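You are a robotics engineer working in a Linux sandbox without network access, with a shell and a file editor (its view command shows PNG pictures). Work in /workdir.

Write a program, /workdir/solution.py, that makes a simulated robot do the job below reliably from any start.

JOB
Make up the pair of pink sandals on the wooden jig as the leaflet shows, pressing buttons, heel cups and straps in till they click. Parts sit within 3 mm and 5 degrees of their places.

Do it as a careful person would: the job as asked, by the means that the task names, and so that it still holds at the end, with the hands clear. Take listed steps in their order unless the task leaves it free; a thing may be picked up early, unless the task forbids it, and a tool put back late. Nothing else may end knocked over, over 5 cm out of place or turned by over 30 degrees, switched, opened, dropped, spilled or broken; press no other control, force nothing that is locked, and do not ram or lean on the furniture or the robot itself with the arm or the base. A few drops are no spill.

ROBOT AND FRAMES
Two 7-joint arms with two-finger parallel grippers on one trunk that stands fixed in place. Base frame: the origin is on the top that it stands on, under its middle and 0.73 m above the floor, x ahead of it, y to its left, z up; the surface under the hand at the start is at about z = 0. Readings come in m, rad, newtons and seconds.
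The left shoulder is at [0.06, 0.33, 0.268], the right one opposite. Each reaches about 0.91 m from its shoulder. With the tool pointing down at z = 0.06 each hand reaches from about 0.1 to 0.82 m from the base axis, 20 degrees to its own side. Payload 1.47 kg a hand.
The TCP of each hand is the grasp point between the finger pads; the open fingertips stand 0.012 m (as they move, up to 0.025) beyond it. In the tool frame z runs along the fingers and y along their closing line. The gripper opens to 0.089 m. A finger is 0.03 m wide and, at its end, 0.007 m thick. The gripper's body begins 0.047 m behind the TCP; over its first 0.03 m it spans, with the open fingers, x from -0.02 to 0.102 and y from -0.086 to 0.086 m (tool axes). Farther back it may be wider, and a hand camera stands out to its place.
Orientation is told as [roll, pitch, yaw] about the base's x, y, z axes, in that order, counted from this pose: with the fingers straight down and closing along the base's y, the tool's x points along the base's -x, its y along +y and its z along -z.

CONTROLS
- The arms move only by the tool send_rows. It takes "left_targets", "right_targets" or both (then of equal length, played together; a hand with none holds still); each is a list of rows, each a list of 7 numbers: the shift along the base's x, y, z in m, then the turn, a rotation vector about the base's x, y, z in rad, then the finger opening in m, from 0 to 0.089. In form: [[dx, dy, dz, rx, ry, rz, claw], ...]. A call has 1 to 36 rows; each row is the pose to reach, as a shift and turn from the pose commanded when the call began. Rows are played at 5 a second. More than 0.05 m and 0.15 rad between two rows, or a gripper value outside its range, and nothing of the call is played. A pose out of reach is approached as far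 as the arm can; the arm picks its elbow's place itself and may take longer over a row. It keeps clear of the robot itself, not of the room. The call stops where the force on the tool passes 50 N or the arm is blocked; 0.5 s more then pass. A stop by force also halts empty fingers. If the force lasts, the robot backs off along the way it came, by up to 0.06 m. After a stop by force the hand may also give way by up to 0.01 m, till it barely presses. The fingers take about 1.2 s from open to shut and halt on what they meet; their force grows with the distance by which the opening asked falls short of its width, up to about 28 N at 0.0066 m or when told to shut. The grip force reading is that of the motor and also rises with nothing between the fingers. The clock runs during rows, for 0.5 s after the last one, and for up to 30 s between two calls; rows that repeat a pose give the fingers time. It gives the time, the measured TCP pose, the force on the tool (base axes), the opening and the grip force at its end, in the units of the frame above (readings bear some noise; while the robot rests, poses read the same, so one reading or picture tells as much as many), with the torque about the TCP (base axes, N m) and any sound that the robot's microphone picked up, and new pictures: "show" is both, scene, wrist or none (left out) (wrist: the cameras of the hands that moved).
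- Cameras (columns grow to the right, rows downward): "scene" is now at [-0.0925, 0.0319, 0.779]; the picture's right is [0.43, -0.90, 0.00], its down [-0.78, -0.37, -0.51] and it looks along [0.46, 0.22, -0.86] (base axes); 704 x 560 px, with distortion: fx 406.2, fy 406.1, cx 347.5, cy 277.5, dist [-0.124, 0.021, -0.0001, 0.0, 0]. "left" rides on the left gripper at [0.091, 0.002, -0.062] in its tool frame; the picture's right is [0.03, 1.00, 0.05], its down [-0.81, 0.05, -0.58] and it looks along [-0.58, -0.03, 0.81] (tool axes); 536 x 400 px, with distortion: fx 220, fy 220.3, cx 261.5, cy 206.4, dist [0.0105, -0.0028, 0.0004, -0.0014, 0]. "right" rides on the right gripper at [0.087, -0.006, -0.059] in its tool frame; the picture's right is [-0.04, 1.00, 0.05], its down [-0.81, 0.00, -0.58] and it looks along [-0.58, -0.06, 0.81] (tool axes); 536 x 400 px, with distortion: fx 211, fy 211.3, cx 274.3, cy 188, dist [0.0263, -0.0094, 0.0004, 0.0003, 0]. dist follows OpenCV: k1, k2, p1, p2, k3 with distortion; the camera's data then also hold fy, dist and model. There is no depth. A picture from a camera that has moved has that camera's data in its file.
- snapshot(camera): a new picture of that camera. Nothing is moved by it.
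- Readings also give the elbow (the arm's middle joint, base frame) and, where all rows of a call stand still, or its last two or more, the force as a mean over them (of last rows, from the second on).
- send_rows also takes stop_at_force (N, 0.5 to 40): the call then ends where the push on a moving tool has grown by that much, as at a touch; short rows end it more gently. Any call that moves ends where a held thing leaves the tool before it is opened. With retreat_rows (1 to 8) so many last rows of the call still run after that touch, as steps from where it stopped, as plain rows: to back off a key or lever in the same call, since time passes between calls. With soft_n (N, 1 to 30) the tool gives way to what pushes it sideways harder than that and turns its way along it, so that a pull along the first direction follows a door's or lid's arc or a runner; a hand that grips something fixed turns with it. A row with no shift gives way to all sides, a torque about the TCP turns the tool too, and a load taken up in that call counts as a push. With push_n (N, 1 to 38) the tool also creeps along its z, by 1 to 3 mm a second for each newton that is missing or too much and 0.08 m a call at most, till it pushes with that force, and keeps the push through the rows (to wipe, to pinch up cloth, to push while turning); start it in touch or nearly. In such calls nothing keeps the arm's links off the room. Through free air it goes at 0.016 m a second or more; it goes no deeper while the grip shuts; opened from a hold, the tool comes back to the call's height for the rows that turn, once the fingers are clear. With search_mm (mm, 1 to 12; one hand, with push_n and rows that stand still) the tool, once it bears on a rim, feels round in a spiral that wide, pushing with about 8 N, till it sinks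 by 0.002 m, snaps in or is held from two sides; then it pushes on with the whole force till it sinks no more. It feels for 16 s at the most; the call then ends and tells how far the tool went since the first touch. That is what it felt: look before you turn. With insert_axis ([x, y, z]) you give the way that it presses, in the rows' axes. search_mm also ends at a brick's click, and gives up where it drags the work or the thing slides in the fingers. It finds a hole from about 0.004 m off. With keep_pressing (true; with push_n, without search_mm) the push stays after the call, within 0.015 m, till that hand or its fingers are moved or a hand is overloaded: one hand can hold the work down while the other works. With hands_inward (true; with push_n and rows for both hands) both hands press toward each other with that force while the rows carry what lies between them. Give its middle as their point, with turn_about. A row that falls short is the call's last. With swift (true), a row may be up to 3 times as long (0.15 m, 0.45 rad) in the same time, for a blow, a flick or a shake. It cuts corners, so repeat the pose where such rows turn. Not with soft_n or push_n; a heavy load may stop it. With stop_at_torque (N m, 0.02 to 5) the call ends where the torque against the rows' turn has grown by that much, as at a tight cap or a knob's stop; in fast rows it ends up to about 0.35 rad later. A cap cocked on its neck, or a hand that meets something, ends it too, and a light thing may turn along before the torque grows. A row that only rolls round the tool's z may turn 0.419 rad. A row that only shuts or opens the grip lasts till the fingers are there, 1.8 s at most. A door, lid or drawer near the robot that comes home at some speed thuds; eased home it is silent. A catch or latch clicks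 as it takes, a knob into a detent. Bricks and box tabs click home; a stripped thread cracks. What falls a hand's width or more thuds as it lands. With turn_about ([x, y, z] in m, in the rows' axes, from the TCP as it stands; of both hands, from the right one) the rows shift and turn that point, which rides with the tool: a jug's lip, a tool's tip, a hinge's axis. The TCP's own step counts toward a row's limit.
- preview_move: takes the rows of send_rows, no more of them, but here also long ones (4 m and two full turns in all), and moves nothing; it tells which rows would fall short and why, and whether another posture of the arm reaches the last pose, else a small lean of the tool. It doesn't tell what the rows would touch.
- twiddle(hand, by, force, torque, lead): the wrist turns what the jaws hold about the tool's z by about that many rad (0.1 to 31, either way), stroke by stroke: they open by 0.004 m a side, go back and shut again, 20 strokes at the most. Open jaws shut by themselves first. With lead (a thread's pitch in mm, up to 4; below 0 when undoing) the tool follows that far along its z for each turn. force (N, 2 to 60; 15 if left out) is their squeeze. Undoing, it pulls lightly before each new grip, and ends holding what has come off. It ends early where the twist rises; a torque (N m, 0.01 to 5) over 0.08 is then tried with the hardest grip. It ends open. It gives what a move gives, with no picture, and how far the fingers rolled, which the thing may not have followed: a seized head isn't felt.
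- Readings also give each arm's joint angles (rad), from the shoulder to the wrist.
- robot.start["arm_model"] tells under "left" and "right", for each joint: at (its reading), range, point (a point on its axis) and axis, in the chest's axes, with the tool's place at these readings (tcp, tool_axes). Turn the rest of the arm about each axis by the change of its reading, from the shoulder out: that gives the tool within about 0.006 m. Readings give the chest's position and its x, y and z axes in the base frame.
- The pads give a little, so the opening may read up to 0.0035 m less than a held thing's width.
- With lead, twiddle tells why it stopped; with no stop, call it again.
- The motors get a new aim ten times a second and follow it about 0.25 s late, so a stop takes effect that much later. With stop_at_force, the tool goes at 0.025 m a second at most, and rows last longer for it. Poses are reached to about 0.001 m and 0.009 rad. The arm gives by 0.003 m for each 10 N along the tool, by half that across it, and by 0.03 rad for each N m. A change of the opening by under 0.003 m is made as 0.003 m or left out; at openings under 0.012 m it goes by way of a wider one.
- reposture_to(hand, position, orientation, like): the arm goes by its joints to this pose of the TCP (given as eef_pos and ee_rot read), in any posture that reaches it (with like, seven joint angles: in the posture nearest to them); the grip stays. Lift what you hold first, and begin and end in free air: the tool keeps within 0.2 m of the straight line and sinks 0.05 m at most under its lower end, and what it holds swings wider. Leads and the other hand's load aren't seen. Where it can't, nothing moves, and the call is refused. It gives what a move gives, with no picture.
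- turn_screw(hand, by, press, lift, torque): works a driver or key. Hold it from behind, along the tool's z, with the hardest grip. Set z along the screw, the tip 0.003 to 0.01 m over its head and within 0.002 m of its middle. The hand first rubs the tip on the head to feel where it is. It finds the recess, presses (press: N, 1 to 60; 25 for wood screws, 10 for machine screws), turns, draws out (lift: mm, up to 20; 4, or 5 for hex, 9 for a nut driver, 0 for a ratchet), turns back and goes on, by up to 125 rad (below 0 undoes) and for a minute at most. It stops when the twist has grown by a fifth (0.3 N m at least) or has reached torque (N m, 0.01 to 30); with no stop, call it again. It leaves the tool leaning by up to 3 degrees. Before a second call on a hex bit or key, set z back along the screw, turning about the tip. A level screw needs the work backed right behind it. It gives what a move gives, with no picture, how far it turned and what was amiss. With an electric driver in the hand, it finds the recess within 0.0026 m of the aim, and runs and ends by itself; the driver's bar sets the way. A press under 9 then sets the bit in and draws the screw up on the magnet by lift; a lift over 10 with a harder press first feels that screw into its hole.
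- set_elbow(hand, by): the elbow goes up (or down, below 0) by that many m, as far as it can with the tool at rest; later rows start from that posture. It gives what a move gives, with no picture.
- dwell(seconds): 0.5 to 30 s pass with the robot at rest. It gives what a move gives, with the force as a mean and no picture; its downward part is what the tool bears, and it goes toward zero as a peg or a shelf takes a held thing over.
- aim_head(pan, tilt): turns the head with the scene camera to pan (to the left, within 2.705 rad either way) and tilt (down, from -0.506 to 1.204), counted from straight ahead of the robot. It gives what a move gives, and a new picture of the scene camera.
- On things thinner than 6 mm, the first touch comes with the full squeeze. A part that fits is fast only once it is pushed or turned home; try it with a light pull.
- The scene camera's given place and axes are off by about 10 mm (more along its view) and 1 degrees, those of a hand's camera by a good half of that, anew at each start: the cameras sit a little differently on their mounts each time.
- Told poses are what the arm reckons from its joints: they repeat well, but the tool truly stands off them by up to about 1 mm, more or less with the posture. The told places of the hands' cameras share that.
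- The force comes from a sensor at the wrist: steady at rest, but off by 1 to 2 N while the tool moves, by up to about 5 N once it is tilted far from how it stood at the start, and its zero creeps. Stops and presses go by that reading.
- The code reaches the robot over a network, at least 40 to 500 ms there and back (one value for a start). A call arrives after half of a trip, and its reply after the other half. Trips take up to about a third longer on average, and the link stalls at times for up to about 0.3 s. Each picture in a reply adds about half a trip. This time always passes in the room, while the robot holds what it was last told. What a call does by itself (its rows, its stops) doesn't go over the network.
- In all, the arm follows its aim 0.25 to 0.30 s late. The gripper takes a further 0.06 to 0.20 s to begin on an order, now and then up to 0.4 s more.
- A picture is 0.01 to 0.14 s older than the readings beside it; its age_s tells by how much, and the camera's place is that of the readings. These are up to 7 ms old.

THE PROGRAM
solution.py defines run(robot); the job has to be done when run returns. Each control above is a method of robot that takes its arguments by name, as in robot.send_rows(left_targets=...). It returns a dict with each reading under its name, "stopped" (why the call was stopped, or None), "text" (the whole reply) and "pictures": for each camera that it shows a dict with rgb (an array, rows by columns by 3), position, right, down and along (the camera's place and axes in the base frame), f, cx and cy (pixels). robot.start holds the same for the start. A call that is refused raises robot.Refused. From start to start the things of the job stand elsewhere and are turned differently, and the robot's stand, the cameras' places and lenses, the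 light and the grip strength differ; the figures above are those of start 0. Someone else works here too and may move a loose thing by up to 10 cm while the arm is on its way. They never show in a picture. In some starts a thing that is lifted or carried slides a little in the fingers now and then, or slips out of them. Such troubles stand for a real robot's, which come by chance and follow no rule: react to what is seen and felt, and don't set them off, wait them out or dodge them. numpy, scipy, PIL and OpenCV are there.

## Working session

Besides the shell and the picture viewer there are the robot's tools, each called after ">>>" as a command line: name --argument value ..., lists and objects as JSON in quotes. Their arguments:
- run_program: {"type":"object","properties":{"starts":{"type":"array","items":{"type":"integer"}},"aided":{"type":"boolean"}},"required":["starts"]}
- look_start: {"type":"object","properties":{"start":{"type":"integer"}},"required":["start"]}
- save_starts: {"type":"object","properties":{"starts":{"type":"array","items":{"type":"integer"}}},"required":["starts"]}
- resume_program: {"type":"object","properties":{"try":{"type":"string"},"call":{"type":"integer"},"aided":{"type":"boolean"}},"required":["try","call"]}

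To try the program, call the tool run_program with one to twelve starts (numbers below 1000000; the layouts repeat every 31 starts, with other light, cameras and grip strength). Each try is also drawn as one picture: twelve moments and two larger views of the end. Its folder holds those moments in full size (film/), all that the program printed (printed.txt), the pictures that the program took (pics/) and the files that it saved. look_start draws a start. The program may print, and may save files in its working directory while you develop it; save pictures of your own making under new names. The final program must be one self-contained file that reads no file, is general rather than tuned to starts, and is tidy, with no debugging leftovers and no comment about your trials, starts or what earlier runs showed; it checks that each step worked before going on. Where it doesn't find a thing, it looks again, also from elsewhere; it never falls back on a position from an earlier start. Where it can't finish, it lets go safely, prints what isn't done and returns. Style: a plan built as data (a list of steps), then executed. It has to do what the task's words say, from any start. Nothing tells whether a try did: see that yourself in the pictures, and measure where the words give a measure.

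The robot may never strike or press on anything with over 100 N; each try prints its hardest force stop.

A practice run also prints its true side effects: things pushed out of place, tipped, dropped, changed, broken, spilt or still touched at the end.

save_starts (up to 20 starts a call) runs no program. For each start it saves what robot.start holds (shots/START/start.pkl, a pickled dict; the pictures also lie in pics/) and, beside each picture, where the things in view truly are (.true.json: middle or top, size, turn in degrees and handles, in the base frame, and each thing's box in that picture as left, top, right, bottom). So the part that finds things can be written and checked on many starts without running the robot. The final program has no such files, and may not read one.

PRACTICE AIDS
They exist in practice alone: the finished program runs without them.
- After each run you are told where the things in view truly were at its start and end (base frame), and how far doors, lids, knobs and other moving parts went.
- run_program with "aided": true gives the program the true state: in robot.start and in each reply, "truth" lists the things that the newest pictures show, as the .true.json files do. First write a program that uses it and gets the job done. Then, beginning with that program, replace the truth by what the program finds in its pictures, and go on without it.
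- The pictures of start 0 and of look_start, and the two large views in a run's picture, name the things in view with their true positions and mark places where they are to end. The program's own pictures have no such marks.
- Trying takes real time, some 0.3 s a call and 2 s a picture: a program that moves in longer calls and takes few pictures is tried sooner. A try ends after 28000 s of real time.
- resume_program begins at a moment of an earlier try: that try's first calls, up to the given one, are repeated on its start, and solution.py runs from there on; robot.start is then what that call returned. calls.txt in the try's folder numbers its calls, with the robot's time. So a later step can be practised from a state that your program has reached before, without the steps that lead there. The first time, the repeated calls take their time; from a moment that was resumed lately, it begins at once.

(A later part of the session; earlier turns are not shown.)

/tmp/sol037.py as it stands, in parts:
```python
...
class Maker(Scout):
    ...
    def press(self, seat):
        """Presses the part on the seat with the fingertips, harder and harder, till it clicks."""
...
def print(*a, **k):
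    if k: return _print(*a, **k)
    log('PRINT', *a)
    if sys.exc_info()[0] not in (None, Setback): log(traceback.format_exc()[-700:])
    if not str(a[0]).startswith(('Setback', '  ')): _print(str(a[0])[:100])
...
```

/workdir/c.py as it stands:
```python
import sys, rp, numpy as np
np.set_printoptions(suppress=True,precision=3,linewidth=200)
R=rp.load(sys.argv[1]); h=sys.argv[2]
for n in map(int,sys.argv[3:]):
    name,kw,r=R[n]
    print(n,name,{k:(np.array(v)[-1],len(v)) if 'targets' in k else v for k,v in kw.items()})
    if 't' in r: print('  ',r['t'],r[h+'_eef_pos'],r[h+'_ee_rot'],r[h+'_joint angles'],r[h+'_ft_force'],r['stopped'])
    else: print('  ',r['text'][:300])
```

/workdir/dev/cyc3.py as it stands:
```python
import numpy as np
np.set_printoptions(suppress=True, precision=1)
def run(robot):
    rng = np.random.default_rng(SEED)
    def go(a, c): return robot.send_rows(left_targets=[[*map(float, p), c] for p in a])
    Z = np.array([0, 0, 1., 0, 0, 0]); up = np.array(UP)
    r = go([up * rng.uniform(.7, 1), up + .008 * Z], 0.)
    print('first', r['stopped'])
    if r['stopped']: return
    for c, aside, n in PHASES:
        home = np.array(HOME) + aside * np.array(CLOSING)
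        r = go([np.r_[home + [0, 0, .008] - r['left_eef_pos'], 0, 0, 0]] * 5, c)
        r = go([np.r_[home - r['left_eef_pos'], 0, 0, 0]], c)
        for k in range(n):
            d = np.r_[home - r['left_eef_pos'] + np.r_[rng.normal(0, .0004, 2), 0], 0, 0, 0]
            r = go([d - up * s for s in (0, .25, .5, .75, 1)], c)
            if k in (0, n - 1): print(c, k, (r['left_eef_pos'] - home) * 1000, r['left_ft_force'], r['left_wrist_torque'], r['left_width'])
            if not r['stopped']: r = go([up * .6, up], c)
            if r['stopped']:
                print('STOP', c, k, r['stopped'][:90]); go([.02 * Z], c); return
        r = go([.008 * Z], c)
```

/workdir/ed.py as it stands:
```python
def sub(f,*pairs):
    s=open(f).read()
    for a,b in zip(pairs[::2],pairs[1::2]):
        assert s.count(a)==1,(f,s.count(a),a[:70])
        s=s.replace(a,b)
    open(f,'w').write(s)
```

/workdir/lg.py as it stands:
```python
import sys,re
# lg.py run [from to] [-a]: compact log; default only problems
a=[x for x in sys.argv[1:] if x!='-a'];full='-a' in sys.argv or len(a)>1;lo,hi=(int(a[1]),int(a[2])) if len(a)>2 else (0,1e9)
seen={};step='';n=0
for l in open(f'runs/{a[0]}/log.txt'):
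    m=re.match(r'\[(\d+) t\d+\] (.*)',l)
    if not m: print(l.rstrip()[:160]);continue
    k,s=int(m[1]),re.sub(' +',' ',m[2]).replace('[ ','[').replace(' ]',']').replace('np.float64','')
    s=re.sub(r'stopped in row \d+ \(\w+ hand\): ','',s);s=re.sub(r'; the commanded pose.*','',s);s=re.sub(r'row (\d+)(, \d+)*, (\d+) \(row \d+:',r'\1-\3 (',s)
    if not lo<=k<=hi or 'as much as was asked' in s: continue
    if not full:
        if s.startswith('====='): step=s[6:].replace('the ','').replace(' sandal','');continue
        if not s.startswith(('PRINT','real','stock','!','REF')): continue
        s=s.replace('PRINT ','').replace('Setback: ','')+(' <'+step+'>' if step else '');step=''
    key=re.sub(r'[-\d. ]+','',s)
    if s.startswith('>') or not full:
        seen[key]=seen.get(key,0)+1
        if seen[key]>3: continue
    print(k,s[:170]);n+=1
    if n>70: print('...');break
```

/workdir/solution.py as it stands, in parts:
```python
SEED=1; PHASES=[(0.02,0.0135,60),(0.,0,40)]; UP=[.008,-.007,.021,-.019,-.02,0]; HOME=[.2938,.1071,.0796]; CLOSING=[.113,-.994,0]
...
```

>>> resume_program --try "037_start117" --call 415

```text
start 117: the program ran to its end; ended at 564 s after 1 calls; force stops 1, the hardest at 258 N; side effects: sa pad0 l is still touched; picture: runs/038_start117/film.png
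truly, at the start (base frame, m): left black outsole middle [0.263, 0.208, 0.013], turned 0.0 degrees; left cork midsole middle [0.242, 0.339, 0.001], turned 6.0 degrees; left cream footbed middle [0.223, 0.425, -0.001], turned 11.0 degrees; right black outsole middle [0.21, -0.148, 0.013], turned -165.0 degrees; right cork midsole middle [0.337, -0.218, 0.001], turned 3.0 degrees; right cream footbed middle [0.277, -0.343, -0.001], turned -8.0 degrees; teal cushion button middle [0.09, 0.209, -0.001], turned -120.0 degrees; teal cushion button middle [0.11, 0.074, -0.001], turned -11.0 degrees; pink heel cup middle [0.419, 0.252, 0.02], turned 6.0 degrees; pink buckle strap middle [0.488, 0.489, 0.004], turned -176.0 degrees; pink flower strap middle [0.552, 0.355, 0.005], turned -22.0 degrees; teal cushion button middle [0.112, -0.004, -0.001], turned 53.0 degrees; teal cushion button middle [0.167, -0.003, -0.001], turned -141.0 degrees; pink heel cup middle [0.554, -0.262, 0.016], turned -79.0 degrees; pink buckle strap middle [0.656, -0.293, 0.004], turned -180.0 degrees; pink flower strap middle [0.369, -0.098, 0.005], turned -31.0 degrees
truly, at the end (base frame, m): left black outsole middle [0.349, 0.114, 0.035], turned 0.0 degrees; left cork midsole middle [0.35, 0.115, 0.032], turned 0.0 degrees; left cream footbed middle [0.349, 0.112, 0.043], turned -1.0 degrees; right black outsole middle [0.366, -0.007, 0.027], turned 6.0 degrees; right cork midsole middle [0.366, -0.007, 0.025], turned 6.0 degrees; right cream footbed middle [0.367, -0.007, 0.036], turned 6.0 degrees; teal cushion button middle [0.29, 0.11, 0.051], turned -54.0 degrees; teal cushion button middle [0.11, 0.074, -0.001], turned -11.0 degrees; pink heel cup middle [0.419, 0.252, 0.02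], turned 6.0 degrees; pink buckle strap middle [0.488, 0.489, 0.004], turned -176.0 degrees; pink flower strap middle [0.552, 0.355, 0.005], turned -22.0 degrees; teal cushion button middle [0.112, -0.004, -0.001], turned 53.0 degrees; teal cushion button middle [0.167, -0.003, -0.001], turned -141.0 degrees; pink heel cup middle [0.554, -0.262, 0.016], turned -79.0 degrees; pink buckle strap middle [0.656, -0.293, 0.004], turned -180.0 degrees; pink flower strap middle [0.369, -0.098, 0.005], turned -31.0 degrees
first stopped in row 2 (left hand): the force on the tool passed its limit at 258 N (the readings are from after the stop); the commanded pose is now the measured one
```

```bash
cd /workdir && python - <<'E'
from ed import sub
sub('dev/cyc3.py',"""    r = go([up * rng.uniform(.7, 1), up + .008 * Z], 0.)
""","""    r = go([.008 * Z], 0.)
""","r['left_width'])","r['left_width'], r.get('heard'))")
E
mk(){ { echo "SEED=$1; PHASES=$2; UP=[.008,-.007,.021,-.019,-.02,0]; HOME=[.2938,.1071,.0796]; CLOSING=[.113,-.994,0]"; cat dev/cyc3.py; } > solution.py; }; mk 1 "[(0.02,0.0135,70),(0.,0,40)]"
```

```text
(no output)
```

>>> resume_program --try "037_start117" --call 414

```text
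start 117: the program ran to its end; ended at 568 s after 5 calls; force stops 1, the hardest at 61 N; side effects: none; picture: runs/039_start117/film.png
truly, at the start (base frame, m): left black outsole middle [0.263, 0.208, 0.013], turned 0.0 degrees; left cork midsole middle [0.242, 0.339, 0.001], turned 6.0 degrees; left cream footbed middle [0.223, 0.425, -0.001], turned 11.0 degrees; right black outsole middle [0.21, -0.148, 0.013], turned -165.0 degrees; right cork midsole middle [0.337, -0.218, 0.001], turned 3.0 degrees; right cream footbed middle [0.277, -0.343, -0.001], turned -8.0 degrees; teal cushion button middle [0.09, 0.209, -0.001], turned -120.0 degrees; teal cushion button middle [0.11, 0.074, -0.001], turned -11.0 degrees; pink heel cup middle [0.419, 0.252, 0.02], turned 6.0 degrees; pink buckle strap middle [0.488, 0.489, 0.004], turned -176.0 degrees; pink flower strap middle [0.552, 0.355, 0.005], turned -22.0 degrees; teal cushion button middle [0.112, -0.004, -0.001], turned 53.0 degrees; teal cushion button middle [0.167, -0.003, -0.001], turned -141.0 degrees; pink heel cup middle [0.554, -0.262, 0.016], turned -79.0 degrees; pink buckle strap middle [0.656, -0.293, 0.004], turned -180.0 degrees; pink flower strap middle [0.369, -0.098, 0.005], turned -31.0 degrees
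truly, at the end (base frame, m): left black outsole middle [0.354, 0.113, 0.027], turned 7.0 degrees; left cork midsole middle [0.354, 0.113, 0.025], turned 7.0 degrees; left cream footbed middle [0.354, 0.113, 0.036], turned 7.0 degrees; right black outsole middle [0.366, -0.007, 0.027], turned 6.0 degrees; right cork midsole middle [0.366, -0.007, 0.025], turned 6.0 degrees; right cream footbed middle [0.367, -0.007, 0.036], turned 6.0 degrees; teal cushion button middle [0.295, 0.107, 0.046], turned -48.0 degrees; teal cushion button middle [0.11, 0.074, -0.001], turned -11.0 degrees; pink heel cup middle [0.419, 0.252, 0.02], turned 6.0 degrees; pink buckle strap middle [0.488, 0.489, 0.004], turned -176.0 degrees; pink flower strap middle [0.552, 0.355, 0.005], turned -22.0 degrees; teal cushion button middle [0.112, -0.004, -0.001], turned 53.0 degrees; teal cushion button middle [0.167, -0.003, -0.001], turned -141.0 degrees; pink heel cup middle [0.554, -0.262, 0.016], turned -79.0 degrees; pink buckle strap middle [0.656, -0.293, 0.004], turned -180.0 degrees; pink flower strap middle [0.369, -0.098, 0.005], turned -31.0 degrees
first None
0.02 0 [-1.2  1.  -4.7] [-0.7, -0.1, 1.1] [0.05, 0.03, 0.05] 0.0199 snap
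STOP 0.02 0 stopped in row 5 (left hand): the force on the tool passed its limit at 61 N (the readings
```

```bash
cd /workdir && python lg.py 024_start94 440 640 | grep "=====\|snap\|limit\|seated" | cut -c1-120; cat > dev/cyc3.py <<'E'
import numpy as np
np.set_printoptions(suppress=True, precision=1)
def run(robot):
    rng = np.random.default_rng(SEED)
    def go(a, c): return robot.send_rows(left_targets=[[*map(float, p), c] for p in a])
    Z = np.array([0, 0, 1., 0, 0, 0]); up0 = np.array(UP); R0 = np.array(robot.start['left_ee_rot'])
    from scipy.spatial.transform import Rotation as Ro
    def to(r, p): return np.r_[p - np.array(r['left_eef_pos']), (Ro.from_euler('xyz', R0) * Ro.from_euler('xyz', r['left_ee_rot']).inv()).as_rotvec()]
    r = go([.008 * Z], 0.)
    for name, c, off, share, n in PHASES:
        home = np.array(HOME) + off; up = up0 * share
        r = go([to(r, np.r_[home[:2], HOME[2] + .008])] * 5, c)
        r = go([np.r_[home - r['left_eef_pos'], 0, 0, 0]], c)
        for k in range(n):
            d = np.r_[home - r['left_eef_pos'] + np.r_[rng.normal(0, .0004, 2), 0], 0, 0, 0]
            r = go([d - up * s for s in (0, .25, .5, .75, 1)], c)
            if k in (0, n - 1) or r.get('heard'): print(name, k, (r['left_eef_pos'] - home) * 1000, r['left_ft_force'], r.get('heard'))
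            way = 'down'
            if not r['stopped']: r = go([up * .6, up], c); way = 'up'
            if r['stopped']:
                print('STOP', name, k, way, r['t'], r['stopped'][11:80]); r = go([.015 * Z], c)
                if 'limit' in r['text'] or int((__import__('re').findall(r'at (\d+) N', str(r['text'])) or [0])[0]) > 150: pass
                r = go([to(r, home + [0, 0, .008])], c); r = go([to(r, home)], c)
        r = go([np.r_[0, 0, HOME[2] + .008 - home[2], 0, 0, 0]], c)
E
mk(){ { echo "SEED=$1; PHASES=$2; UP=[.008,-.007,.021,-.019,-.02,0]; HOME=[.2938,.1071,.0796]"; cat dev/cyc3.py; } > solution.py; }; mk 2 "[('footbed',0,(.036,.0045,-.0097),1,30),('one',0.02,(.0015,-.0134,0.0007),1,25),('closed',0.,(0,0,0),1,15)]"
```

```text
456 seated 1.249 [0.16 0.82 0.96 1.69 -0.64 6.79]
456 ===== place the button of the left sandal
491 seated 1.76 [-0.25 -0.16 1.74 1.43 -0.45 -4.75]
491 ===== press the button of the left sandal
501  > heard: snap
502 ===== place the button of the left sandal
527 seated 1.806 [-0.52 -0.14 1.69 6.52 -4.83 -2.25]
527 ===== press the button of the left sandal
536  > heard: snap
537 ===== place the button of the right sandal
```

>>> resume_program --try "037_start117" --call 414

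```text
start 117: the program ran to its end; ended at 778 s after 150 calls; force stops 0; side effects: the hand isn't clear of sa pad0 l; picture: runs/040_start117/film.png
truly, at the start (base frame, m): left black outsole middle [0.263, 0.208, 0.013], turned 0.0 degrees; left cork midsole middle [0.242, 0.339, 0.001], turned 6.0 degrees; left cream footbed middle [0.223, 0.425, -0.001], turned 11.0 degrees; right black outsole middle [0.21, -0.148, 0.013], turned -165.0 degrees; right cork midsole middle [0.337, -0.218, 0.001], turned 3.0 degrees; right cream footbed middle [0.277, -0.343, -0.001], turned -8.0 degrees; teal cushion button middle [0.09, 0.209, -0.001], turned -120.0 degrees; teal cushion button middle [0.11, 0.074, -0.001], turned -11.0 degrees; pink heel cup middle [0.419, 0.252, 0.02], turned 6.0 degrees; pink buckle strap middle [0.488, 0.489, 0.004], turned -176.0 degrees; pink flower strap middle [0.552, 0.355, 0.005], turned -22.0 degrees; teal cushion button middle [0.112, -0.004, -0.001], turned 53.0 degrees; teal cushion button middle [0.167, -0.003, -0.001], turned -141.0 degrees; pink heel cup middle [0.554, -0.262, 0.016], turned -79.0 degrees; pink buckle strap middle [0.656, -0.293, 0.004], turned -180.0 degrees; pink flower strap middle [0.369, -0.098, 0.005], turned -31.0 degrees
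truly, at the end (base frame, m): left black outsole middle [0.354, 0.114, 0.027], turned 7.0 degrees; left cork midsole middle [0.354, 0.113, 0.025], turned 7.0 degrees; left cream footbed middle [0.353, 0.113, 0.036], turned 7.0 degrees; right black outsole middle [0.366, -0.007, 0.027], turned 6.0 degrees; right cork midsole middle [0.366, -0.007, 0.025], turned 6.0 degrees; right cream footbed middle [0.367, -0.007, 0.036], turned 6.0 degrees; teal cushion button middle [0.295, 0.107, 0.046], turned -47.0 degrees; teal cushion button middle [0.11, 0.074, -0.001], turned -11.0 degrees; pink heel cup middle [0.419, 0.252, 0.02], turned 6.0 degrees; pink buckle strap middle [0.488, 0.489, 0.004], turned -176.0 degrees; teal cushion button middle [0.112, -0.004, -0.001], turned 53.0 degrees; teal cushion button middle [0.167, -0.003, -0.001], turned -141.0 degrees; pink heel cup middle [0.554, -0.262, 0.016], turned -79.0 degrees; pink buckle strap middle [0.656, -0.293, 0.004], turned -180.0 degrees; pink flower strap middle [0.369, -0.098, 0.005], turned -31.0 degrees; sandal leaflet middle [0.593, 0.078, 0.12], turned -84.0 degrees
footbed 0 [-1.9  1.4 -7.2] [-2.6, -1.6, 27.3] None
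footbed 29 [-2.7  1.7 -7.3] [-1.5, -0.9, 25.8] None
one 0 [-2.4  5.2 -7.4] [1.8, 8.2, 28.9] snap
one 24 [-2.   5.6 -7.7] [1.7, 9.1, 29.7] None
closed 0 [-2.   1.7 -5.6] [-0.4, 2.9, 31.2] None
closed 14 [-1.6  1.4 -5.7] [-0.3, 0.8, 30.2] None
```

```bash
cd /workdir && sed -n 1,136p src/11_shapes.py | grep -n -i -B1 -A6 "button\|def hand_points" | cut -c1-170 | head -60; cat > mk.sh <<'E'
{ echo "SEED=$1; PHASES=$2; UP=[.008,-.007,.021,-.019,-.02,0]; HOME=[.2938,.1071,.0796]"; cat dev/cyc3.py; } > solution.py
E
sh mk.sh 3 "[('closed',0.,(0,0,0),1,25)]"
```

```text
86-
87:def button_shape():
88-    profile = (0, 11.4), (7, 11.4), (9, 8), (9.7, 3)
89-    return Shape([("teal", [circle(0, 0, z, radius, 20) for z, radius in profile])],
90-                 [("hole", circle(0, 0, 0, 3.35)[::-1])])
91-
92-
93-# Shapes by kind and side; the side is 0 for parts that fit either sandal.
--
95-SHAPES.update({(kind, 0): strap_shape(kind) for kind in STRAPS})
96:SHAPES.update({("heel cup", 0): cup_shape(), ("button", 0): button_shape(), ("jig", 0): jig_shape()})
97-SHAPES["rack", 0] = Shape([("wood", [oblong(0, 0, z, *RACK_SIZE) for z in (0, THICKNESS["rack"])])])
98-SHAPES["leaflet", 0] = Shape([("white", [oblong(x + 2, 0, z, 4, LEAFLET_SIZE[1])
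99-                                         for x, z in ((0, 0), LEAFLET_SIZE[::2])])])
100-
101-WIDE_OPEN = 0.089
102-PLAY = 5 * MM  # between a part and each finger that is about to close on it
--
120-
121:def hand_points(width):
122-    """Points on the fingers, as they close on this width, and on the rest of the hand, in the tool's frame."""
123-    tip, inner, play = fingertip(width) / MM, width / MM / 2, PLAY / MM
124-
125-    def section(back, thickness, across, along):
126-        return [(x, sign * (inner + y), tip - back) for sign in (1, -1)
127-                for y in np.linspace(play + thickness, 1, across) for x in np.linspace(-15, 15, along)]
```

>>> resume_program --try "037_start117" --call 414

```text
start 117: the program ran to its end; ended at 641 s after 57 calls; force stops 1, the hardest at 458 N; side effects: the hand isn't clear of sa pad0 l; picture: runs/041_start117/film.png
truly, at the start (base frame, m): left black outsole middle [0.263, 0.208, 0.013], turned 0.0 degrees; left cork midsole middle [0.242, 0.339, 0.001], turned 6.0 degrees; left cream footbed middle [0.223, 0.425, -0.001], turned 11.0 degrees; right black outsole middle [0.21, -0.148, 0.013], turned -165.0 degrees; right cork midsole middle [0.337, -0.218, 0.001], turned 3.0 degrees; right cream footbed middle [0.277, -0.343, -0.001], turned -8.0 degrees; teal cushion button middle [0.09, 0.209, -0.001], turned -120.0 degrees; teal cushion button middle [0.11, 0.074, -0.001], turned -11.0 degrees; pink heel cup middle [0.419, 0.252, 0.02], turned 6.0 degrees; pink buckle strap middle [0.488, 0.489, 0.004], turned -176.0 degrees; pink flower strap middle [0.552, 0.355, 0.005], turned -22.0 degrees; teal cushion button middle [0.112, -0.004, -0.001], turned 53.0 degrees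; teal cushion button middle [0.167, -0.003, -0.001], turned -141.0 degrees; pink heel cup middle [0.554, -0.262, 0.016], turned -79.0 degrees; pink buckle strap middle [0.656, -0.293, 0.004], turned -180.0 degrees; pink flower strap middle [0.369, -0.098, 0.005], turned -31.0 degrees
truly, at the end (base frame, m): left black outsole middle [0.354, 0.114, 0.027], turned 7.0 degrees; left cork midsole middle [0.353, 0.114, 0.025], turned 8.0 degrees; left cream footbed middle [0.354, 0.113, 0.036], turned 7.0 degrees; right black outsole middle [0.366, -0.007, 0.027], turned 6.0 degrees; right cork midsole middle [0.366, -0.007, 0.025], turned 6.0 degrees; right cream footbed middle [0.367, -0.007, 0.036], turned 6.0 degrees; teal cushion button middle [0.295, 0.107, 0.046], turned -48.0 degrees; teal cushion button middle [0.11, 0.074, -0.001], turned -11.0 degrees; pink heel cup middle [0.419, 0.252, 0.02], turned 6.0 degrees; pink buckle strap middle [0.488, 0.489, 0.004], turned -176.0 degrees; teal cushion button middle [0.112, -0.004, -0.001], turned 53.0 degrees; teal cushion button middle [0.167, -0.003, -0.001], turned -141.0 degrees; pink heel cup middle [0.554, -0.262, 0.016], turned -79.0 degrees; pink buckle strap middle [0.656, -0.293, 0.004], turned -180.0 degrees; pink flower strap middle [0.369, -0.098, 0.005], turned -31.0 degrees; sandal leaflet middle [0.593, 0.078, 0.12], turned -84.0 degrees
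closed 0 [-0.8 -0.1 -5.6] [-0.7, -0.6, 31.5] snap
STOP closed 1 up 571.1 row 2 (left hand): the force on the tool passed its limit at 458 N (t
closed 24 [-2.4  1.5 -5.8] [-2.5, 0.3, 30.2] None
```

```bash
cd /workdir
sh mk.sh 3 "[('other',0.,(.05,-.116,-.0097),1,30),('closed',0.,(0,0,0),1,12)]"; python - <<'E'
from ed import sub
for f in ('dev/cyc3.py','solution.py'):
    sub(f,"r = go([to(r, np.r_[home[:2], HOME[2] + .008])] * 5, c)","r = go([to(r, np.r_[home[:2], HOME[2] + .008]) * s for s in (.3, .6, 1, 1, 1)], c)")
E
sed -i 's/for s in (.3, .6, 1, 1, 1)/for s in (.33, .66, 1, 1, 1)/' solution.py dev/cyc3.py
```

```text
(no output)
```

>>> resume_program --try "037_start117" --call 414

```text
start 117: the program ran to its end; ended at 692 s after 91 calls; force stops 0; side effects: the hand isn't clear of sa pad0 l; picture: runs/042_start117/film.png
truly, at the start (base frame, m): left black outsole middle [0.263, 0.208, 0.013], turned 0.0 degrees; left cork midsole middle [0.242, 0.339, 0.001], turned 6.0 degrees; left cream footbed middle [0.223, 0.425, -0.001], turned 11.0 degrees; right black outsole middle [0.21, -0.148, 0.013], turned -165.0 degrees; right cork midsole middle [0.337, -0.218, 0.001], turned 3.0 degrees; right cream footbed middle [0.277, -0.343, -0.001], turned -8.0 degrees; teal cushion button middle [0.09, 0.209, -0.001], turned -120.0 degrees; teal cushion button middle [0.11, 0.074, -0.001], turned -11.0 degrees; pink heel cup middle [0.419, 0.252, 0.02], turned 6.0 degrees; pink buckle strap middle [0.488, 0.489, 0.004], turned -176.0 degrees; pink flower strap middle [0.552, 0.355, 0.005], turned -22.0 degrees; teal cushion button middle [0.112, -0.004, -0.001], turned 53.0 degrees; teal cushion button middle [0.167, -0.003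, -0.001], turned -141.0 degrees; pink heel cup middle [0.554, -0.262, 0.016], turned -79.0 degrees; pink buckle strap middle [0.656, -0.293, 0.004], turned -180.0 degrees; pink flower strap middle [0.369, -0.098, 0.005], turned -31.0 degrees
truly, at the end (base frame, m): left black outsole middle [0.355, 0.113, 0.027], turned 6.0 degrees; left cork midsole middle [0.355, 0.113, 0.025], turned 6.0 degrees; left cream footbed middle [0.355, 0.112, 0.036], turned 6.0 degrees; right black outsole middle [0.366, -0.007, 0.027], turned 6.0 degrees; right cork midsole middle [0.366, -0.007, 0.025], turned 6.0 degrees; right cream footbed middle [0.366, -0.007, 0.036], turned 6.0 degrees; teal cushion button middle [0.296, 0.107, 0.046], turned -50.0 degrees; teal cushion button middle [0.11, 0.074, -0.001], turned -11.0 degrees; pink heel cup middle [0.419, 0.252, 0.02], turned 6.0 degrees; pink buckle strap middle [0.488, 0.489, 0.004], turned -176.0 degrees; teal cushion button middle [0.112, -0.004, -0.001], turned 53.0 degrees; teal cushion button middle [0.167, -0.003, -0.001], turned -141.0 degrees; pink heel cup middle [0.554, -0.262, 0.016], turned -79.0 degrees; pink buckle strap middle [0.656, -0.293, 0.004], turned -180.0 degrees; pink flower strap middle [0.369, -0.098, 0.005], turned -31.0 degrees; sandal leaflet middle [0.593, 0.078, 0.12], turned -84.0 degrees
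other 0 [-1.9  1.2 -7.2] [0.2, 1.7, 24.3] None
other 29 [-2.4  2.5 -7.5] [-0.1, 0.8, 24.6] None
closed 0 [-1.4  0.  -5.6] [2.5, -1.5, 27.3] snap
closed 11 [-2.1  2.1 -5.9] [-0.1, 1.1, 29.6] None
```

```bash
cd /workdir; sh mk.sh 3 "[('air',0.,(0,0,.002),0.02,30),('closed',0.,(0,0,0),1,12)]"
```

```text
(no output)
```

>>> resume_program --try "037_start117" --call 414

```text
start 117: the program ran to its end; ended at 693 s after 94 calls; force stops 1, the hardest at 472 N; side effects: the hand isn't clear of sa pad0 l; picture: runs/043_start117/film.png
truly, at the start (base frame, m): left black outsole middle [0.263, 0.208, 0.013], turned 0.0 degrees; left cork midsole middle [0.242, 0.339, 0.001], turned 6.0 degrees; left cream footbed middle [0.223, 0.425, -0.001], turned 11.0 degrees; right black outsole middle [0.21, -0.148, 0.013], turned -165.0 degrees; right cork midsole middle [0.337, -0.218, 0.001], turned 3.0 degrees; right cream footbed middle [0.277, -0.343, -0.001], turned -8.0 degrees; teal cushion button middle [0.09, 0.209, -0.001], turned -120.0 degrees; teal cushion button middle [0.11, 0.074, -0.001], turned -11.0 degrees; pink heel cup middle [0.419, 0.252, 0.02], turned 6.0 degrees; pink buckle strap middle [0.488, 0.489, 0.004], turned -176.0 degrees; pink flower strap middle [0.552, 0.355, 0.005], turned -22.0 degrees; teal cushion button middle [0.112, -0.004, -0.001], turned 53.0 degrees; teal cushion button middle [0.167, -0.003, -0.001], turned -141.0 degrees; pink heel cup middle [0.554, -0.262, 0.016], turned -79.0 degrees; pink buckle strap middle [0.656, -0.293, 0.004], turned -180.0 degrees; pink flower strap middle [0.369, -0.098, 0.005], turned -31.0 degrees
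truly, at the end (base frame, m): left black outsole middle [0.353, 0.114, 0.027], turned 7.0 degrees; left cork midsole middle [0.353, 0.114, 0.025], turned 7.0 degrees; left cream footbed middle [0.353, 0.114, 0.036], turned 7.0 degrees; right black outsole middle [0.366, -0.007, 0.027], turned 6.0 degrees; right cork midsole middle [0.366, -0.007, 0.025], turned 6.0 degrees; right cream footbed middle [0.367, -0.007, 0.036], turned 6.0 degrees; teal cushion button middle [0.294, 0.107, 0.046], turned -48.0 degrees; teal cushion button middle [0.11, 0.074, -0.001], turned -11.0 degrees; pink heel cup middle [0.419, 0.252, 0.02], turned 6.0 degrees; pink buckle strap middle [0.488, 0.489, 0.004], turned -176.0 degrees; teal cushion button middle [0.112, -0.004, -0.001], turned 53.0 degrees; teal cushion button middle [0.167, -0.003, -0.001], turned -141.0 degrees; pink heel cup middle [0.554, -0.262, 0.016], turned -79.0 degrees; pink buckle strap middle [0.656, -0.293, 0.004], turned -180.0 degrees; pink flower strap middle [0.369, -0.098, 0.005], turned -31.0 degrees; sandal leaflet middle [0.593, 0.078, 0.12], turned -84.0 degrees
air 0 [ 0.2 -1.3  0. ] [0.5, -0.5, 0.2] None
air 29 [0.6 0.2 0.3] [0.4, -0.8, -0.2] None
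closed 0 [-2.1  1.6 -5.9] [-0.1, -0.2, 29.8] snap
STOP closed 0 up 657.8 row 1 (left hand): the force on the tool passed its limit at 472 N (t
closed 11 [-2.   1.8 -5.9] [-0.2, 0.7, 30.3] None
```

```bash
cd /workdir
sed -i "s/r\['left_ft_force'\], r.get('heard'))/r['left_ft_force'], r['left_wrist_torque'], r['left_ee_rot'], r['left_width'], r.get('heard'))/" dev/cyc3.py; sh mk.sh 4 "[('one',0.02,(.0028,-.016,0.0007),1,10)]"
```

```text
(no output)
```

>>> resume_program --try "037_start117" --call 414

```text
start 117: the program ran to its end; ended at 595 s after 24 calls; force stops 0; side effects: the hand isn't clear of sa pad0 l; picture: runs/044_start117/film.png
truly, at the start (base frame, m): left black outsole middle [0.263, 0.208, 0.013], turned 0.0 degrees; left cork midsole middle [0.242, 0.339, 0.001], turned 6.0 degrees; left cream footbed middle [0.223, 0.425, -0.001], turned 11.0 degrees; right black outsole middle [0.21, -0.148, 0.013], turned -165.0 degrees; right cork midsole middle [0.337, -0.218, 0.001], turned 3.0 degrees; right cream footbed middle [0.277, -0.343, -0.001], turned -8.0 degrees; teal cushion button middle [0.09, 0.209, -0.001], turned -120.0 degrees; teal cushion button middle [0.11, 0.074, -0.001], turned -11.0 degrees; pink heel cup middle [0.419, 0.252, 0.02], turned 6.0 degrees; pink buckle strap middle [0.488, 0.489, 0.004], turned -176.0 degrees; pink flower strap middle [0.552, 0.355, 0.005], turned -22.0 degrees; teal cushion button middle [0.112, -0.004, -0.001], turned 53.0 degrees; teal cushion button middle [0.167, -0.003, -0.001], turned -141.0 degrees; pink heel cup middle [0.554, -0.262, 0.016], turned -79.0 degrees; pink buckle strap middle [0.656, -0.293, 0.004], turned -180.0 degrees; pink flower strap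 middle [0.369, -0.098, 0.005], turned -31.0 degrees
truly, at the end (base frame, m): left black outsole middle [0.353, 0.114, 0.027], turned 7.0 degrees; left cork midsole middle [0.353, 0.114, 0.025], turned 8.0 degrees; left cream footbed middle [0.353, 0.113, 0.036], turned 7.0 degrees; right black outsole middle [0.366, -0.007, 0.027], turned 6.0 degrees; right cork midsole middle [0.366, -0.007, 0.025], turned 6.0 degrees; right cream footbed middle [0.367, -0.007, 0.036], turned 6.0 degrees; teal cushion button middle [0.294, 0.107, 0.046], turned -48.0 degrees; teal cushion button middle [0.11, 0.074, -0.001], turned -11.0 degrees; pink heel cup middle [0.419, 0.252, 0.02], turned 6.0 degrees; pink buckle strap middle [0.488, 0.489, 0.004], turned -176.0 degrees; teal cushion button middle [0.112, -0.004, -0.001], turned 53.0 degrees; teal cushion button middle [0.167, -0.003, -0.001], turned -141.0 degrees; pink heel cup middle [0.554, -0.262, 0.016], turned -79.0 degrees; pink buckle strap middle [0.656, -0.293, 0.004], turned -180.0 degrees; pink flower strap middle [0.369, -0.098, 0.005], turned -31.0 degrees; sandal leaflet middle [0.593, 0.078, 0.12], turned -84.0 degrees
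one 0 [-2.3  5.2 -7.3] [2.2, 9.5, 30.4] [0.64, 0.02, 0.0] [-0.024, -0.008, -3.016] 0.0229 snap
one 9 [-2.   5.1 -7.6] [2.2, 9.3, 29.7] [0.59, 0.07, -0.01] [-0.027, -0.007, -3.016] 0.0229 None
```

```bash
cd /workdir; sh mk.sh 5 "[('one',0.02,(.0028,-.0135,0.0007),1,8),('closed',0.,(0,0,0),1,8)]"
```

```text
(no output)
```

>>> resume_program --try "037_start117" --call 414

```text
start 117: the program ran to its end; ended at 616 s after 39 calls; force stops 0; side effects: the hand isn't clear of sa pad0 l; picture: runs/045_start117/film.png
truly, at the start (base frame, m): left black outsole middle [0.263, 0.208, 0.013], turned 0.0 degrees; left cork midsole middle [0.242, 0.339, 0.001], turned 6.0 degrees; left cream footbed middle [0.223, 0.425, -0.001], turned 11.0 degrees; right black outsole middle [0.21, -0.148, 0.013], turned -165.0 degrees; right cork midsole middle [0.337, -0.218, 0.001], turned 3.0 degrees; right cream footbed middle [0.277, -0.343, -0.001], turned -8.0 degrees; teal cushion button middle [0.09, 0.209, -0.001], turned -120.0 degrees; teal cushion button middle [0.11, 0.074, -0.001], turned -11.0 degrees; pink heel cup middle [0.419, 0.252, 0.02], turned 6.0 degrees; pink buckle strap middle [0.488, 0.489, 0.004], turned -176.0 degrees; pink flower strap middle [0.552, 0.355, 0.005], turned -22.0 degrees; teal cushion button middle [0.112, -0.004, -0.001], turned 53.0 degrees; teal cushion button middle [0.167, -0.003, -0.001], turned -141.0 degrees; pink heel cup middle [0.554, -0.262, 0.016], turned -79.0 degrees; pink buckle strap middle [0.656, -0.293, 0.004], turned -180.0 degrees; pink flower strap middle [0.369, -0.098, 0.005], turned -31.0 degrees
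truly, at the end (base frame, m): left black outsole middle [0.353, 0.113, 0.027], turned 6.0 degrees; left cork midsole middle [0.354, 0.113, 0.025], turned 7.0 degrees; left cream footbed middle [0.353, 0.113, 0.036], turned 7.0 degrees; right black outsole middle [0.366, -0.007, 0.027], turned 6.0 degrees; right cork midsole middle [0.366, -0.007, 0.025], turned 6.0 degrees; right cream footbed middle [0.367, -0.007, 0.036], turned 6.0 degrees; teal cushion button middle [0.295, 0.107, 0.046], turned -50.0 degrees; teal cushion button middle [0.11, 0.074, -0.001], turned -11.0 degrees; pink heel cup middle [0.419, 0.252, 0.02], turned 6.0 degrees; pink buckle strap middle [0.488, 0.489, 0.004], turned -176.0 degrees; teal cushion button middle [0.112, -0.004, -0.001], turned 53.0 degrees; teal cushion button middle [0.167, -0.003, -0.001], turned -141.0 degrees; pink heel cup middle [0.554, -0.262, 0.016], turned -79.0 degrees; pink buckle strap middle [0.656, -0.293, 0.004], turned -180.0 degrees; pink flower strap middle [0.369, -0.098, 0.005], turned -31.0 degrees; sandal leaflet middle [0.593, 0.078, 0.12], turned -84.0 degrees
one 0 [-3.2  4.4 -7.2] [2.1, 8.2, 29.6] [0.69, -0.05, 0.03] [-0.028, -0.005, -3.016] 0.0225 snap
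one 7 [-2.8  4.7 -7.2] [1.9, 8.2, 30.4] [0.68, -0.02, -0.01] [-0.024, -0.007, -3.018] 0.0225 None
closed 0 [-1.4  1.3 -5.8] [-1.0, 1.1, 32.2] [0.11, -0.02, 0.03] [-0.008, 0.0, -3.028] 0.0 None
closed 7 [-2.7  1.2 -5.7] [-2.3, 0.5, 30.4] [0.08, 0.05, 0.02] [-0.01, -0.004, -3.03] 0.0 None
```

```bash
cd /workdir; python lg.py 024_start120 470 484 | cut -c1-140 | tail -8; python lg.py 024_start94 583 595 | cut -c1-140;  python c.py 024_start94 left 586 587 588 589 590 | cut -c1-150; sed -i 's/up = up0 \* share/up = up0 + share * np.array([0, -1., 0, 0, 0, 0])/' dev/cyc3.py; sh mk.sh 6 "[('one6',0.02,(.0028,-.0135,0.0007),.006,4),('one3',0.02,(.0028,-.0135,0.0007),.003,1),('one9',0.02,(.0028,-.0135,0.0007),.009,1),('wide40',0.04,(.004,-.0235,-0.0003),.0,1),('wide55',0.055,(.005,-.031,-0.0025),.0,1),('wide70',0.07,(.006,-.0385,-0.0058),.0,1),('closed',0.,(0,0,0),0,6)]"
```

```text
472 PRINT Setback: the fingers didn't close on the button
474 ===== place the button of the left sandal
474 transfer button left True 3.225 [0.3 0.47 0.] [0.42 0.32 0.04] 0.023 0.211 1.764
477 confirm button 0.512 27 [-1.71 -0.26 -0. -0.09 0.01 -0.] vs truth [-1.27 1.92 4.85] 0
481 down [-0.21 -0.38 0.26 3.56 0.16 0.63] [0.6 -0.2 -0.2]
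482  > the force on the tool passed its limit at 50 N (the readings are from after the stop)
483 grip 23.465 15.6 [1. -0.2 2.2]
483 PRINT Setback: the fingers didn't close on the button
589 press [0.54 -0.19 1.59] [-2.4 0.6 6.4]
590 press [0.44 -0.09 1.49] [-0.3 0.5 8.]
591 press [0.54 -0.09 1.29] [-2. -0.2 16.2]
592 press [0.24 0.01 1.19] [0. -0.9 18.5]
593  > heard: snap
593 press [-0.16 -0.08 0.39] [0.9 -0.1 24.4]
594  > the force on the tool passed its limit at 128 N (the readings are from after the stop)
595 ===== place the button of the right sandal
595 transfer button right False 3.116 [0.19 0.25 0.] [0.41 0.15 -0.] 0.024 29.184 30.0
586 send_rows {'left_targets': (array([ 0.071, -0.306, -0.227, -0.   , -0.002, -0.062,  0.   ]), 10)}
   724.6 [0.3847, 0.2785, 0.0916] [0.002, -0.003, -1.545] [0.026, -0.232, 0.136, 2.726, 0.058, 0.644, 1.71] [-0.4, 0.2, -0.5] None
587 send_rows {'left_targets': (array([0., 0., 0., 0., 0., 0., 0.]), 3)}
   725.9 [0.385, 0.279, 0.0921] [0.004, -0.005, -1.545] [0.026, -0.234, 0.134, 2.726, 0.061, 0.644, 1.705] [-0.2, 0.5, -0.3] None
588 send_rows {'left_targets': (array([-0.   ,  0.   , -0.01 ,  0.002,  0.   ,  0.002,  0.   ]), 1)}
   726.8 [0.3852, 0.2789, 0.0826] [0.002, -0.005, -1.545] [0.024, -0.204, 0.136, 2.733, 0.058, 0.607, 1.707] [-0.4, 0.4, -0.4] None
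589 send_rows {'left_targets': (array([ 0.   ,  0.   , -0.006,  0.   ,  0.   ,  0.   ,  0.   ]), 3)}
   728.0 [0.3854, 0.2789, 0.0794] [0.004, -0.005, -1.545] [0.023, -0.192, 0.138, 2.735, 0.056, 0.593, 1.709] [-2.8, 1.0, 6.0] None
590 send_rows {'left_targets': (array([-0.001,  0.   , -0.001,  0.   ,  0.   ,  0.   ,  0.   ]), 2)}
   729.1 [0.3853, 0.279, 0.0793] [0.009, -0.007, -1.545] [0.023, -0.195, 0.138, 2.74, 0.056, 0.586, 1.709] [-0.7, 0.9, 7.6] None
```

>>> resume_program --try "037_start117" --call 414

```text
start 117: the program ran to its end; ended at 646 s after 61 calls; force stops 0; side effects: the hand isn't clear of sa pad0 l; picture: runs/046_start117/film.png
truly, at the start (base frame, m): left black outsole middle [0.263, 0.208, 0.013], turned 0.0 degrees; left cork midsole middle [0.242, 0.339, 0.001], turned 6.0 degrees; left cream footbed middle [0.223, 0.425, -0.001], turned 11.0 degrees; right black outsole middle [0.21, -0.148, 0.013], turned -165.0 degrees; right cork midsole middle [0.337, -0.218, 0.001], turned 3.0 degrees; right cream footbed middle [0.277, -0.343, -0.001], turned -8.0 degrees; teal cushion button middle [0.09, 0.209, -0.001], turned -120.0 degrees; teal cushion button middle [0.11, 0.074, -0.001], turned -11.0 degrees; pink heel cup middle [0.419, 0.252, 0.02], turned 6.0 degrees; pink buckle strap middle [0.488, 0.489, 0.004], turned -176.0 degrees; pink flower strap middle [0.552, 0.355, 0.005], turned -22.0 degrees; teal cushion button middle [0.112, -0.004, -0.001], turned 53.0 degrees; teal cushion button middle [0.167, -0.003, -0.001], turned -141.0 degrees; pink heel cup middle [0.554, -0.262, 0.016], turned -79.0 degrees; pink buckle strap middle [0.656, -0.293, 0.004], turned -180.0 degrees; pink flower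 strap middle [0.369, -0.098, 0.005], turned -31.0 degrees
truly, at the end (base frame, m): left black outsole middle [0.353, 0.112, 0.027], turned 6.0 degrees; left cork midsole middle [0.353, 0.113, 0.025], turned 6.0 degrees; left cream footbed middle [0.353, 0.113, 0.036], turned 6.0 degrees; right black outsole middle [0.366, -0.007, 0.027], turned 6.0 degrees; right cork midsole middle [0.366, -0.007, 0.025], turned 6.0 degrees; right cream footbed middle [0.367, -0.007, 0.036], turned 6.0 degrees; teal cushion button middle [0.294, 0.107, 0.046], turned -49.0 degrees; teal cushion button middle [0.11, 0.074, -0.001], turned -11.0 degrees; pink heel cup middle [0.419, 0.252, 0.02], turned 6.0 degrees; pink buckle strap middle [0.488, 0.489, 0.004], turned -176.0 degrees; teal cushion button middle [0.112, -0.004, -0.001], turned 53.0 degrees; teal cushion button middle [0.167, -0.003, -0.001], turned -141.0 degrees; pink heel cup middle [0.554, -0.262, 0.016], turned -79.0 degrees; pink buckle strap middle [0.656, -0.293, 0.004], turned -180.0 degrees; pink flower strap middle [0.369, -0.098, 0.005], turned -31.0 degrees; sandal leaflet middle [0.593, 0.078, 0.12], turned -84.0 degrees
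one6 0 [-1.6 10.3 -7.2] [1.6, 2.5, 26.2] [0.41, 0.14, 0.03] [-0.019, -0.01, -3.018] 0.0185 snap
STOP one6 0 up 569.0 row 2 (left hand): the held thing left the tool; the commanded pose i
STOP one6 1 up 575.4 row 2 (left hand): the held thing left the tool; the commanded pose i
one6 3 [-3.3 11.3 -7.4] [-2.2, 4.3, 29.2] [0.42, 0.08, 0.02] [-0.021, -0.011, -3.019] 0.0185 None
one3 0 [-3.4 11.4 -9.7] [2.5, 13.0, 27.2] [0.59, -0.01, 0.06] [-0.033, 0.0, -3.021] 0.0244 None
STOP one3 0 up 592.0 row 2 (left hand): the held thing left the tool; the commanded pose i
one9 0 [-2.7 10.9 -8.1] [2.5, 0.0, 19.4] [0.25, -0.01, 0.03] [-0.019, -0.005, -3.026] 0.0216 None
wide40 0 [ -3.4  10.1 -11.3] [3.2, 14.7, 25.4] [0.82, -0.09, 0.0] [-0.042, -0.005, -3.025] 0.0443 None
wide55 0 [ -2.3   9.7 -11. ] [2.6, 11.0, 22.1] [0.88, -0.04, -0.06] [-0.047, -0.012, -3.021] 0.0596 None
wide70 0 [ -3.4  10.5 -13.2] [4.6, 11.4, 19.8] [0.9, -0.04, -0.15] [-0.044, -0.009, -3.028] 0.0756 None
closed 0 [-2.4  2.1 -5.6] [-2.2, 0.5, 30.8] [0.01, 0.05, 0.03] [-0.011, -0.003, -3.03] 0.0 None
closed 5 [-1.7  1.7 -5.9] [-2.9, 0.2, 31.1] [0.06, 0.04, 0.02] [-0.008, -0.004, -3.031] 0.0 None
```

```bash
cd /workdir && cat > dev/cyc4.py <<'E'
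import numpy as np
np.set_printoptions(suppress=True, precision=1)
def run(robot):
    def go(a, c, **k): return robot.send_rows(left_targets=[[*map(float, p), c] for p in a], **k)
    Z = np.array([0, 0, 1., 0, 0, 0]); up = np.array([.0065,-.0055,.0165,-.019,-.02,0]); HOME=np.array([.2945,.1071,.0796])
    r = go([.008 * Z], 0.)
    for c, off in ((0.024, (.0018,-.0155,0.0007)),):
        home = HOME + off
        r = go([np.r_[home + [0, 0, .008] - r['left_eef_pos'], 0, 0, 0]] * 4, c)
        r = go([np.r_[home - [0, 0, .002] - r['left_eef_pos'], 0, 0, 0]], c, show='wrist')
        print((r['left_eef_pos'] - home) * 1000)
        r = go([-.0025 * Z], c)
        for k in (1, 1, 1, 1, -1, -1, -1, -1):
            r = go([-up * k / 4], c, show='wrist')
            print((r['left_eef_pos'] - home) * 1000, r['left_ft_force'], r['left_wrist_torque'], r['left_ee_rot'], r['left_width'], r.get('heard'), r['stopped'])
        r = go([.02 * Z], c)
E
cp dev/cyc4.py solution.py
```

```text
(no output)
```

>>> resume_program --try "037_start117" --call 414

```text
start 117: the program ran to its end; ended at 576 s after 13 calls; force stops 0; side effects: none; picture: runs/047_start117/film.png
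truly, at the start (base frame, m): left black outsole middle [0.263, 0.208, 0.013], turned 0.0 degrees; left cork midsole middle [0.242, 0.339, 0.001], turned 6.0 degrees; left cream footbed middle [0.223, 0.425, -0.001], turned 11.0 degrees; right black outsole middle [0.21, -0.148, 0.013], turned -165.0 degrees; right cork midsole middle [0.337, -0.218, 0.001], turned 3.0 degrees; right cream footbed middle [0.277, -0.343, -0.001], turned -8.0 degrees; teal cushion button middle [0.09, 0.209, -0.001], turned -120.0 degrees; teal cushion button middle [0.11, 0.074, -0.001], turned -11.0 degrees; pink heel cup middle [0.419, 0.252, 0.02], turned 6.0 degrees; pink buckle strap middle [0.488, 0.489, 0.004], turned -176.0 degrees; pink flower strap middle [0.552, 0.355, 0.005], turned -22.0 degrees; teal cushion button middle [0.112, -0.004, -0.001], turned 53.0 degrees; teal cushion button middle [0.167, -0.003, -0.001], turned -141.0 degrees; pink heel cup middle [0.554, -0.262, 0.016], turned -79.0 degrees; pink buckle strap middle [0.656, -0.293, 0.004], turned -180.0 degrees; pink flower strap middle [0.369, -0.098, 0.005], turned -31.0 degrees
truly, at the end (base frame, m): left black outsole middle [0.353, 0.112, 0.027], turned 6.0 degrees; left cork midsole middle [0.353, 0.113, 0.025], turned 7.0 degrees; left cream footbed middle [0.353, 0.112, 0.036], turned 6.0 degrees; right black outsole middle [0.366, -0.007, 0.027], turned 6.0 degrees; right cork midsole middle [0.366, -0.007, 0.025], turned 6.0 degrees; right cream footbed middle [0.367, -0.007, 0.036], turned 6.0 degrees; teal cushion button middle [0.294, 0.107, 0.046], turned -49.0 degrees; teal cushion button middle [0.11, 0.074, -0.001], turned -11.0 degrees; pink heel cup middle [0.419, 0.252, 0.02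], turned 6.0 degrees; pink buckle strap middle [0.488, 0.489, 0.004], turned -176.0 degrees; teal cushion button middle [0.112, -0.004, -0.001], turned 53.0 degrees; teal cushion button middle [0.167, -0.003, -0.001], turned -141.0 degrees; pink heel cup middle [0.554, -0.262, 0.016], turned -79.0 degrees; pink buckle strap middle [0.656, -0.293, 0.004], turned -180.0 degrees; pink flower strap middle [0.369, -0.098, 0.005], turned -31.0 degrees; sandal leaflet middle [0.593, 0.078, 0.12], turned -84.0 degrees
[ 0.5  0.2 -2.3]
[ 0.1 -0.4 -4.3] [-0.3, -0.5, 8.5] [0.2, 0.07, 0.05] [-0.002, -0.002, -3.019] 0.0239 None None
[ 0.1  1.  -5.9] [1.7, 1.2, 13.6] [0.33, 0.01, 0.01] [-0.01, -0.004, -3.02] 0.0244 snap None
[-0.1  2.5 -6.8] [1.8, 4.4, 20.7] [0.46, 0.04, -0.02] [-0.023, -0.009, -3.023] 0.0256 None None
[-0.6  5.  -8. ] [3.7, 9.8, 26.6] [0.67, 0.0, -0.05] [-0.028, -0.007, -3.019] 0.0269 None None
[-0.4  4.  -7.4] [2.7, 5.7, 19.7] [0.48, 0.05, 0.02] [-0.022, -0.01, -3.017] 0.026 None None
[-0.4  1.6 -6.3] [1.5, 1.7, 13.9] [0.35, 0.04, 0.04] [-0.016, -0.004, -3.025] 0.0248 None None
[-0.8  1.6 -5.5] [-0.8, 2.6, 8.8] [0.3, 0.07, 0.06] [-0.009, -0.004, -3.025] 0.0248 None None
[ 0.1 -0.4 -4.7] [0.6, -0.4, 0.2] [0.04, 0.08, 0.03] [-0.004, -0.005, -3.025] 0.0244 None None
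```

```bash
cd /workdir && ls runs/047_start117/pics | head -30 | tr '\n' ' '; python - <<'E'
import cv2,glob,numpy as np
F=sorted(glob.glob('runs/047_start117/pics/*left.png'));print(len(F))
F=F[-9:]
I=[cv2.resize(cv2.imread(F[k])[125:225,200:340],None,fx=4.5,fy=4.5,interpolation=cv2.INTER_CUBIC) for k in (0,1,3,4)]
I=[(255*(i/255.)**.6).astype(np.uint8) for i in I]
cv2.imwrite('v/a.png',np.vstack([np.hstack(I[:2]),np.hstack(I[2:])]))
E
```

```text
460_left.json 460_left.png 462_left.json 462_left.png 463_left.json 463_left.png 464_left.json 464_left.png 465_left.json 465_left.png 466_left.json 466_left.png 467_left.json 467_left.png 468_left.json 468_left.png 469_left.json 469_left.png 9
```

View /workdir/v/a.png

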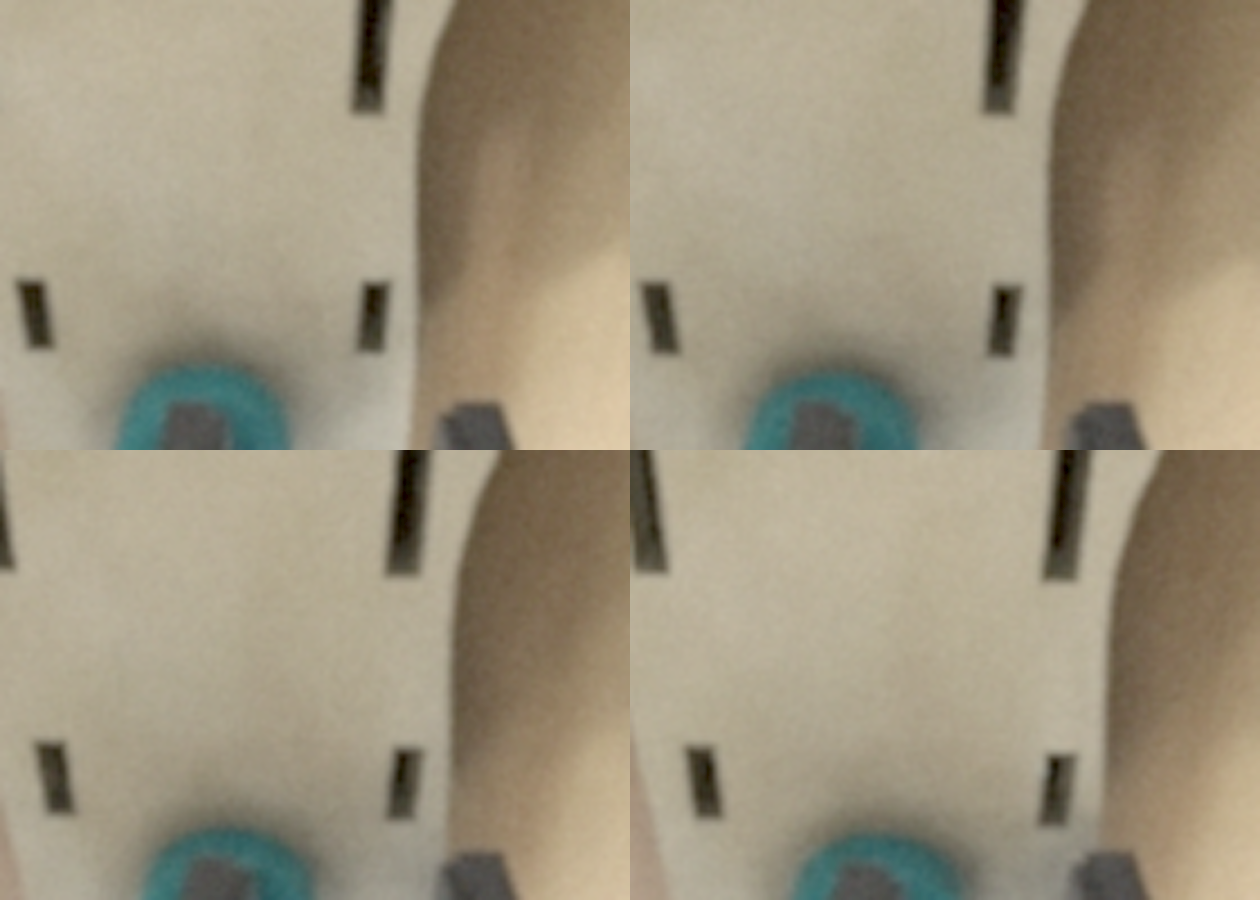

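```bash
cd /workdir && python - <<'E'
import cv2,glob,numpy as np
F=sorted(glob.glob('runs/047_start117/pics/*left.png'))
I=[cv2.resize(cv2.imread(F[k])[190:400,170:370],None,fx=2.4,fy=2.4,interpolation=cv2.INTER_CUBIC) for k in (0,4)]
I=[(255*(i/255.)**.6).astype(np.uint8) for i in I]
cv2.imwrite('v/a.png',np.hstack(I))
E
```

```text
(no output)
```

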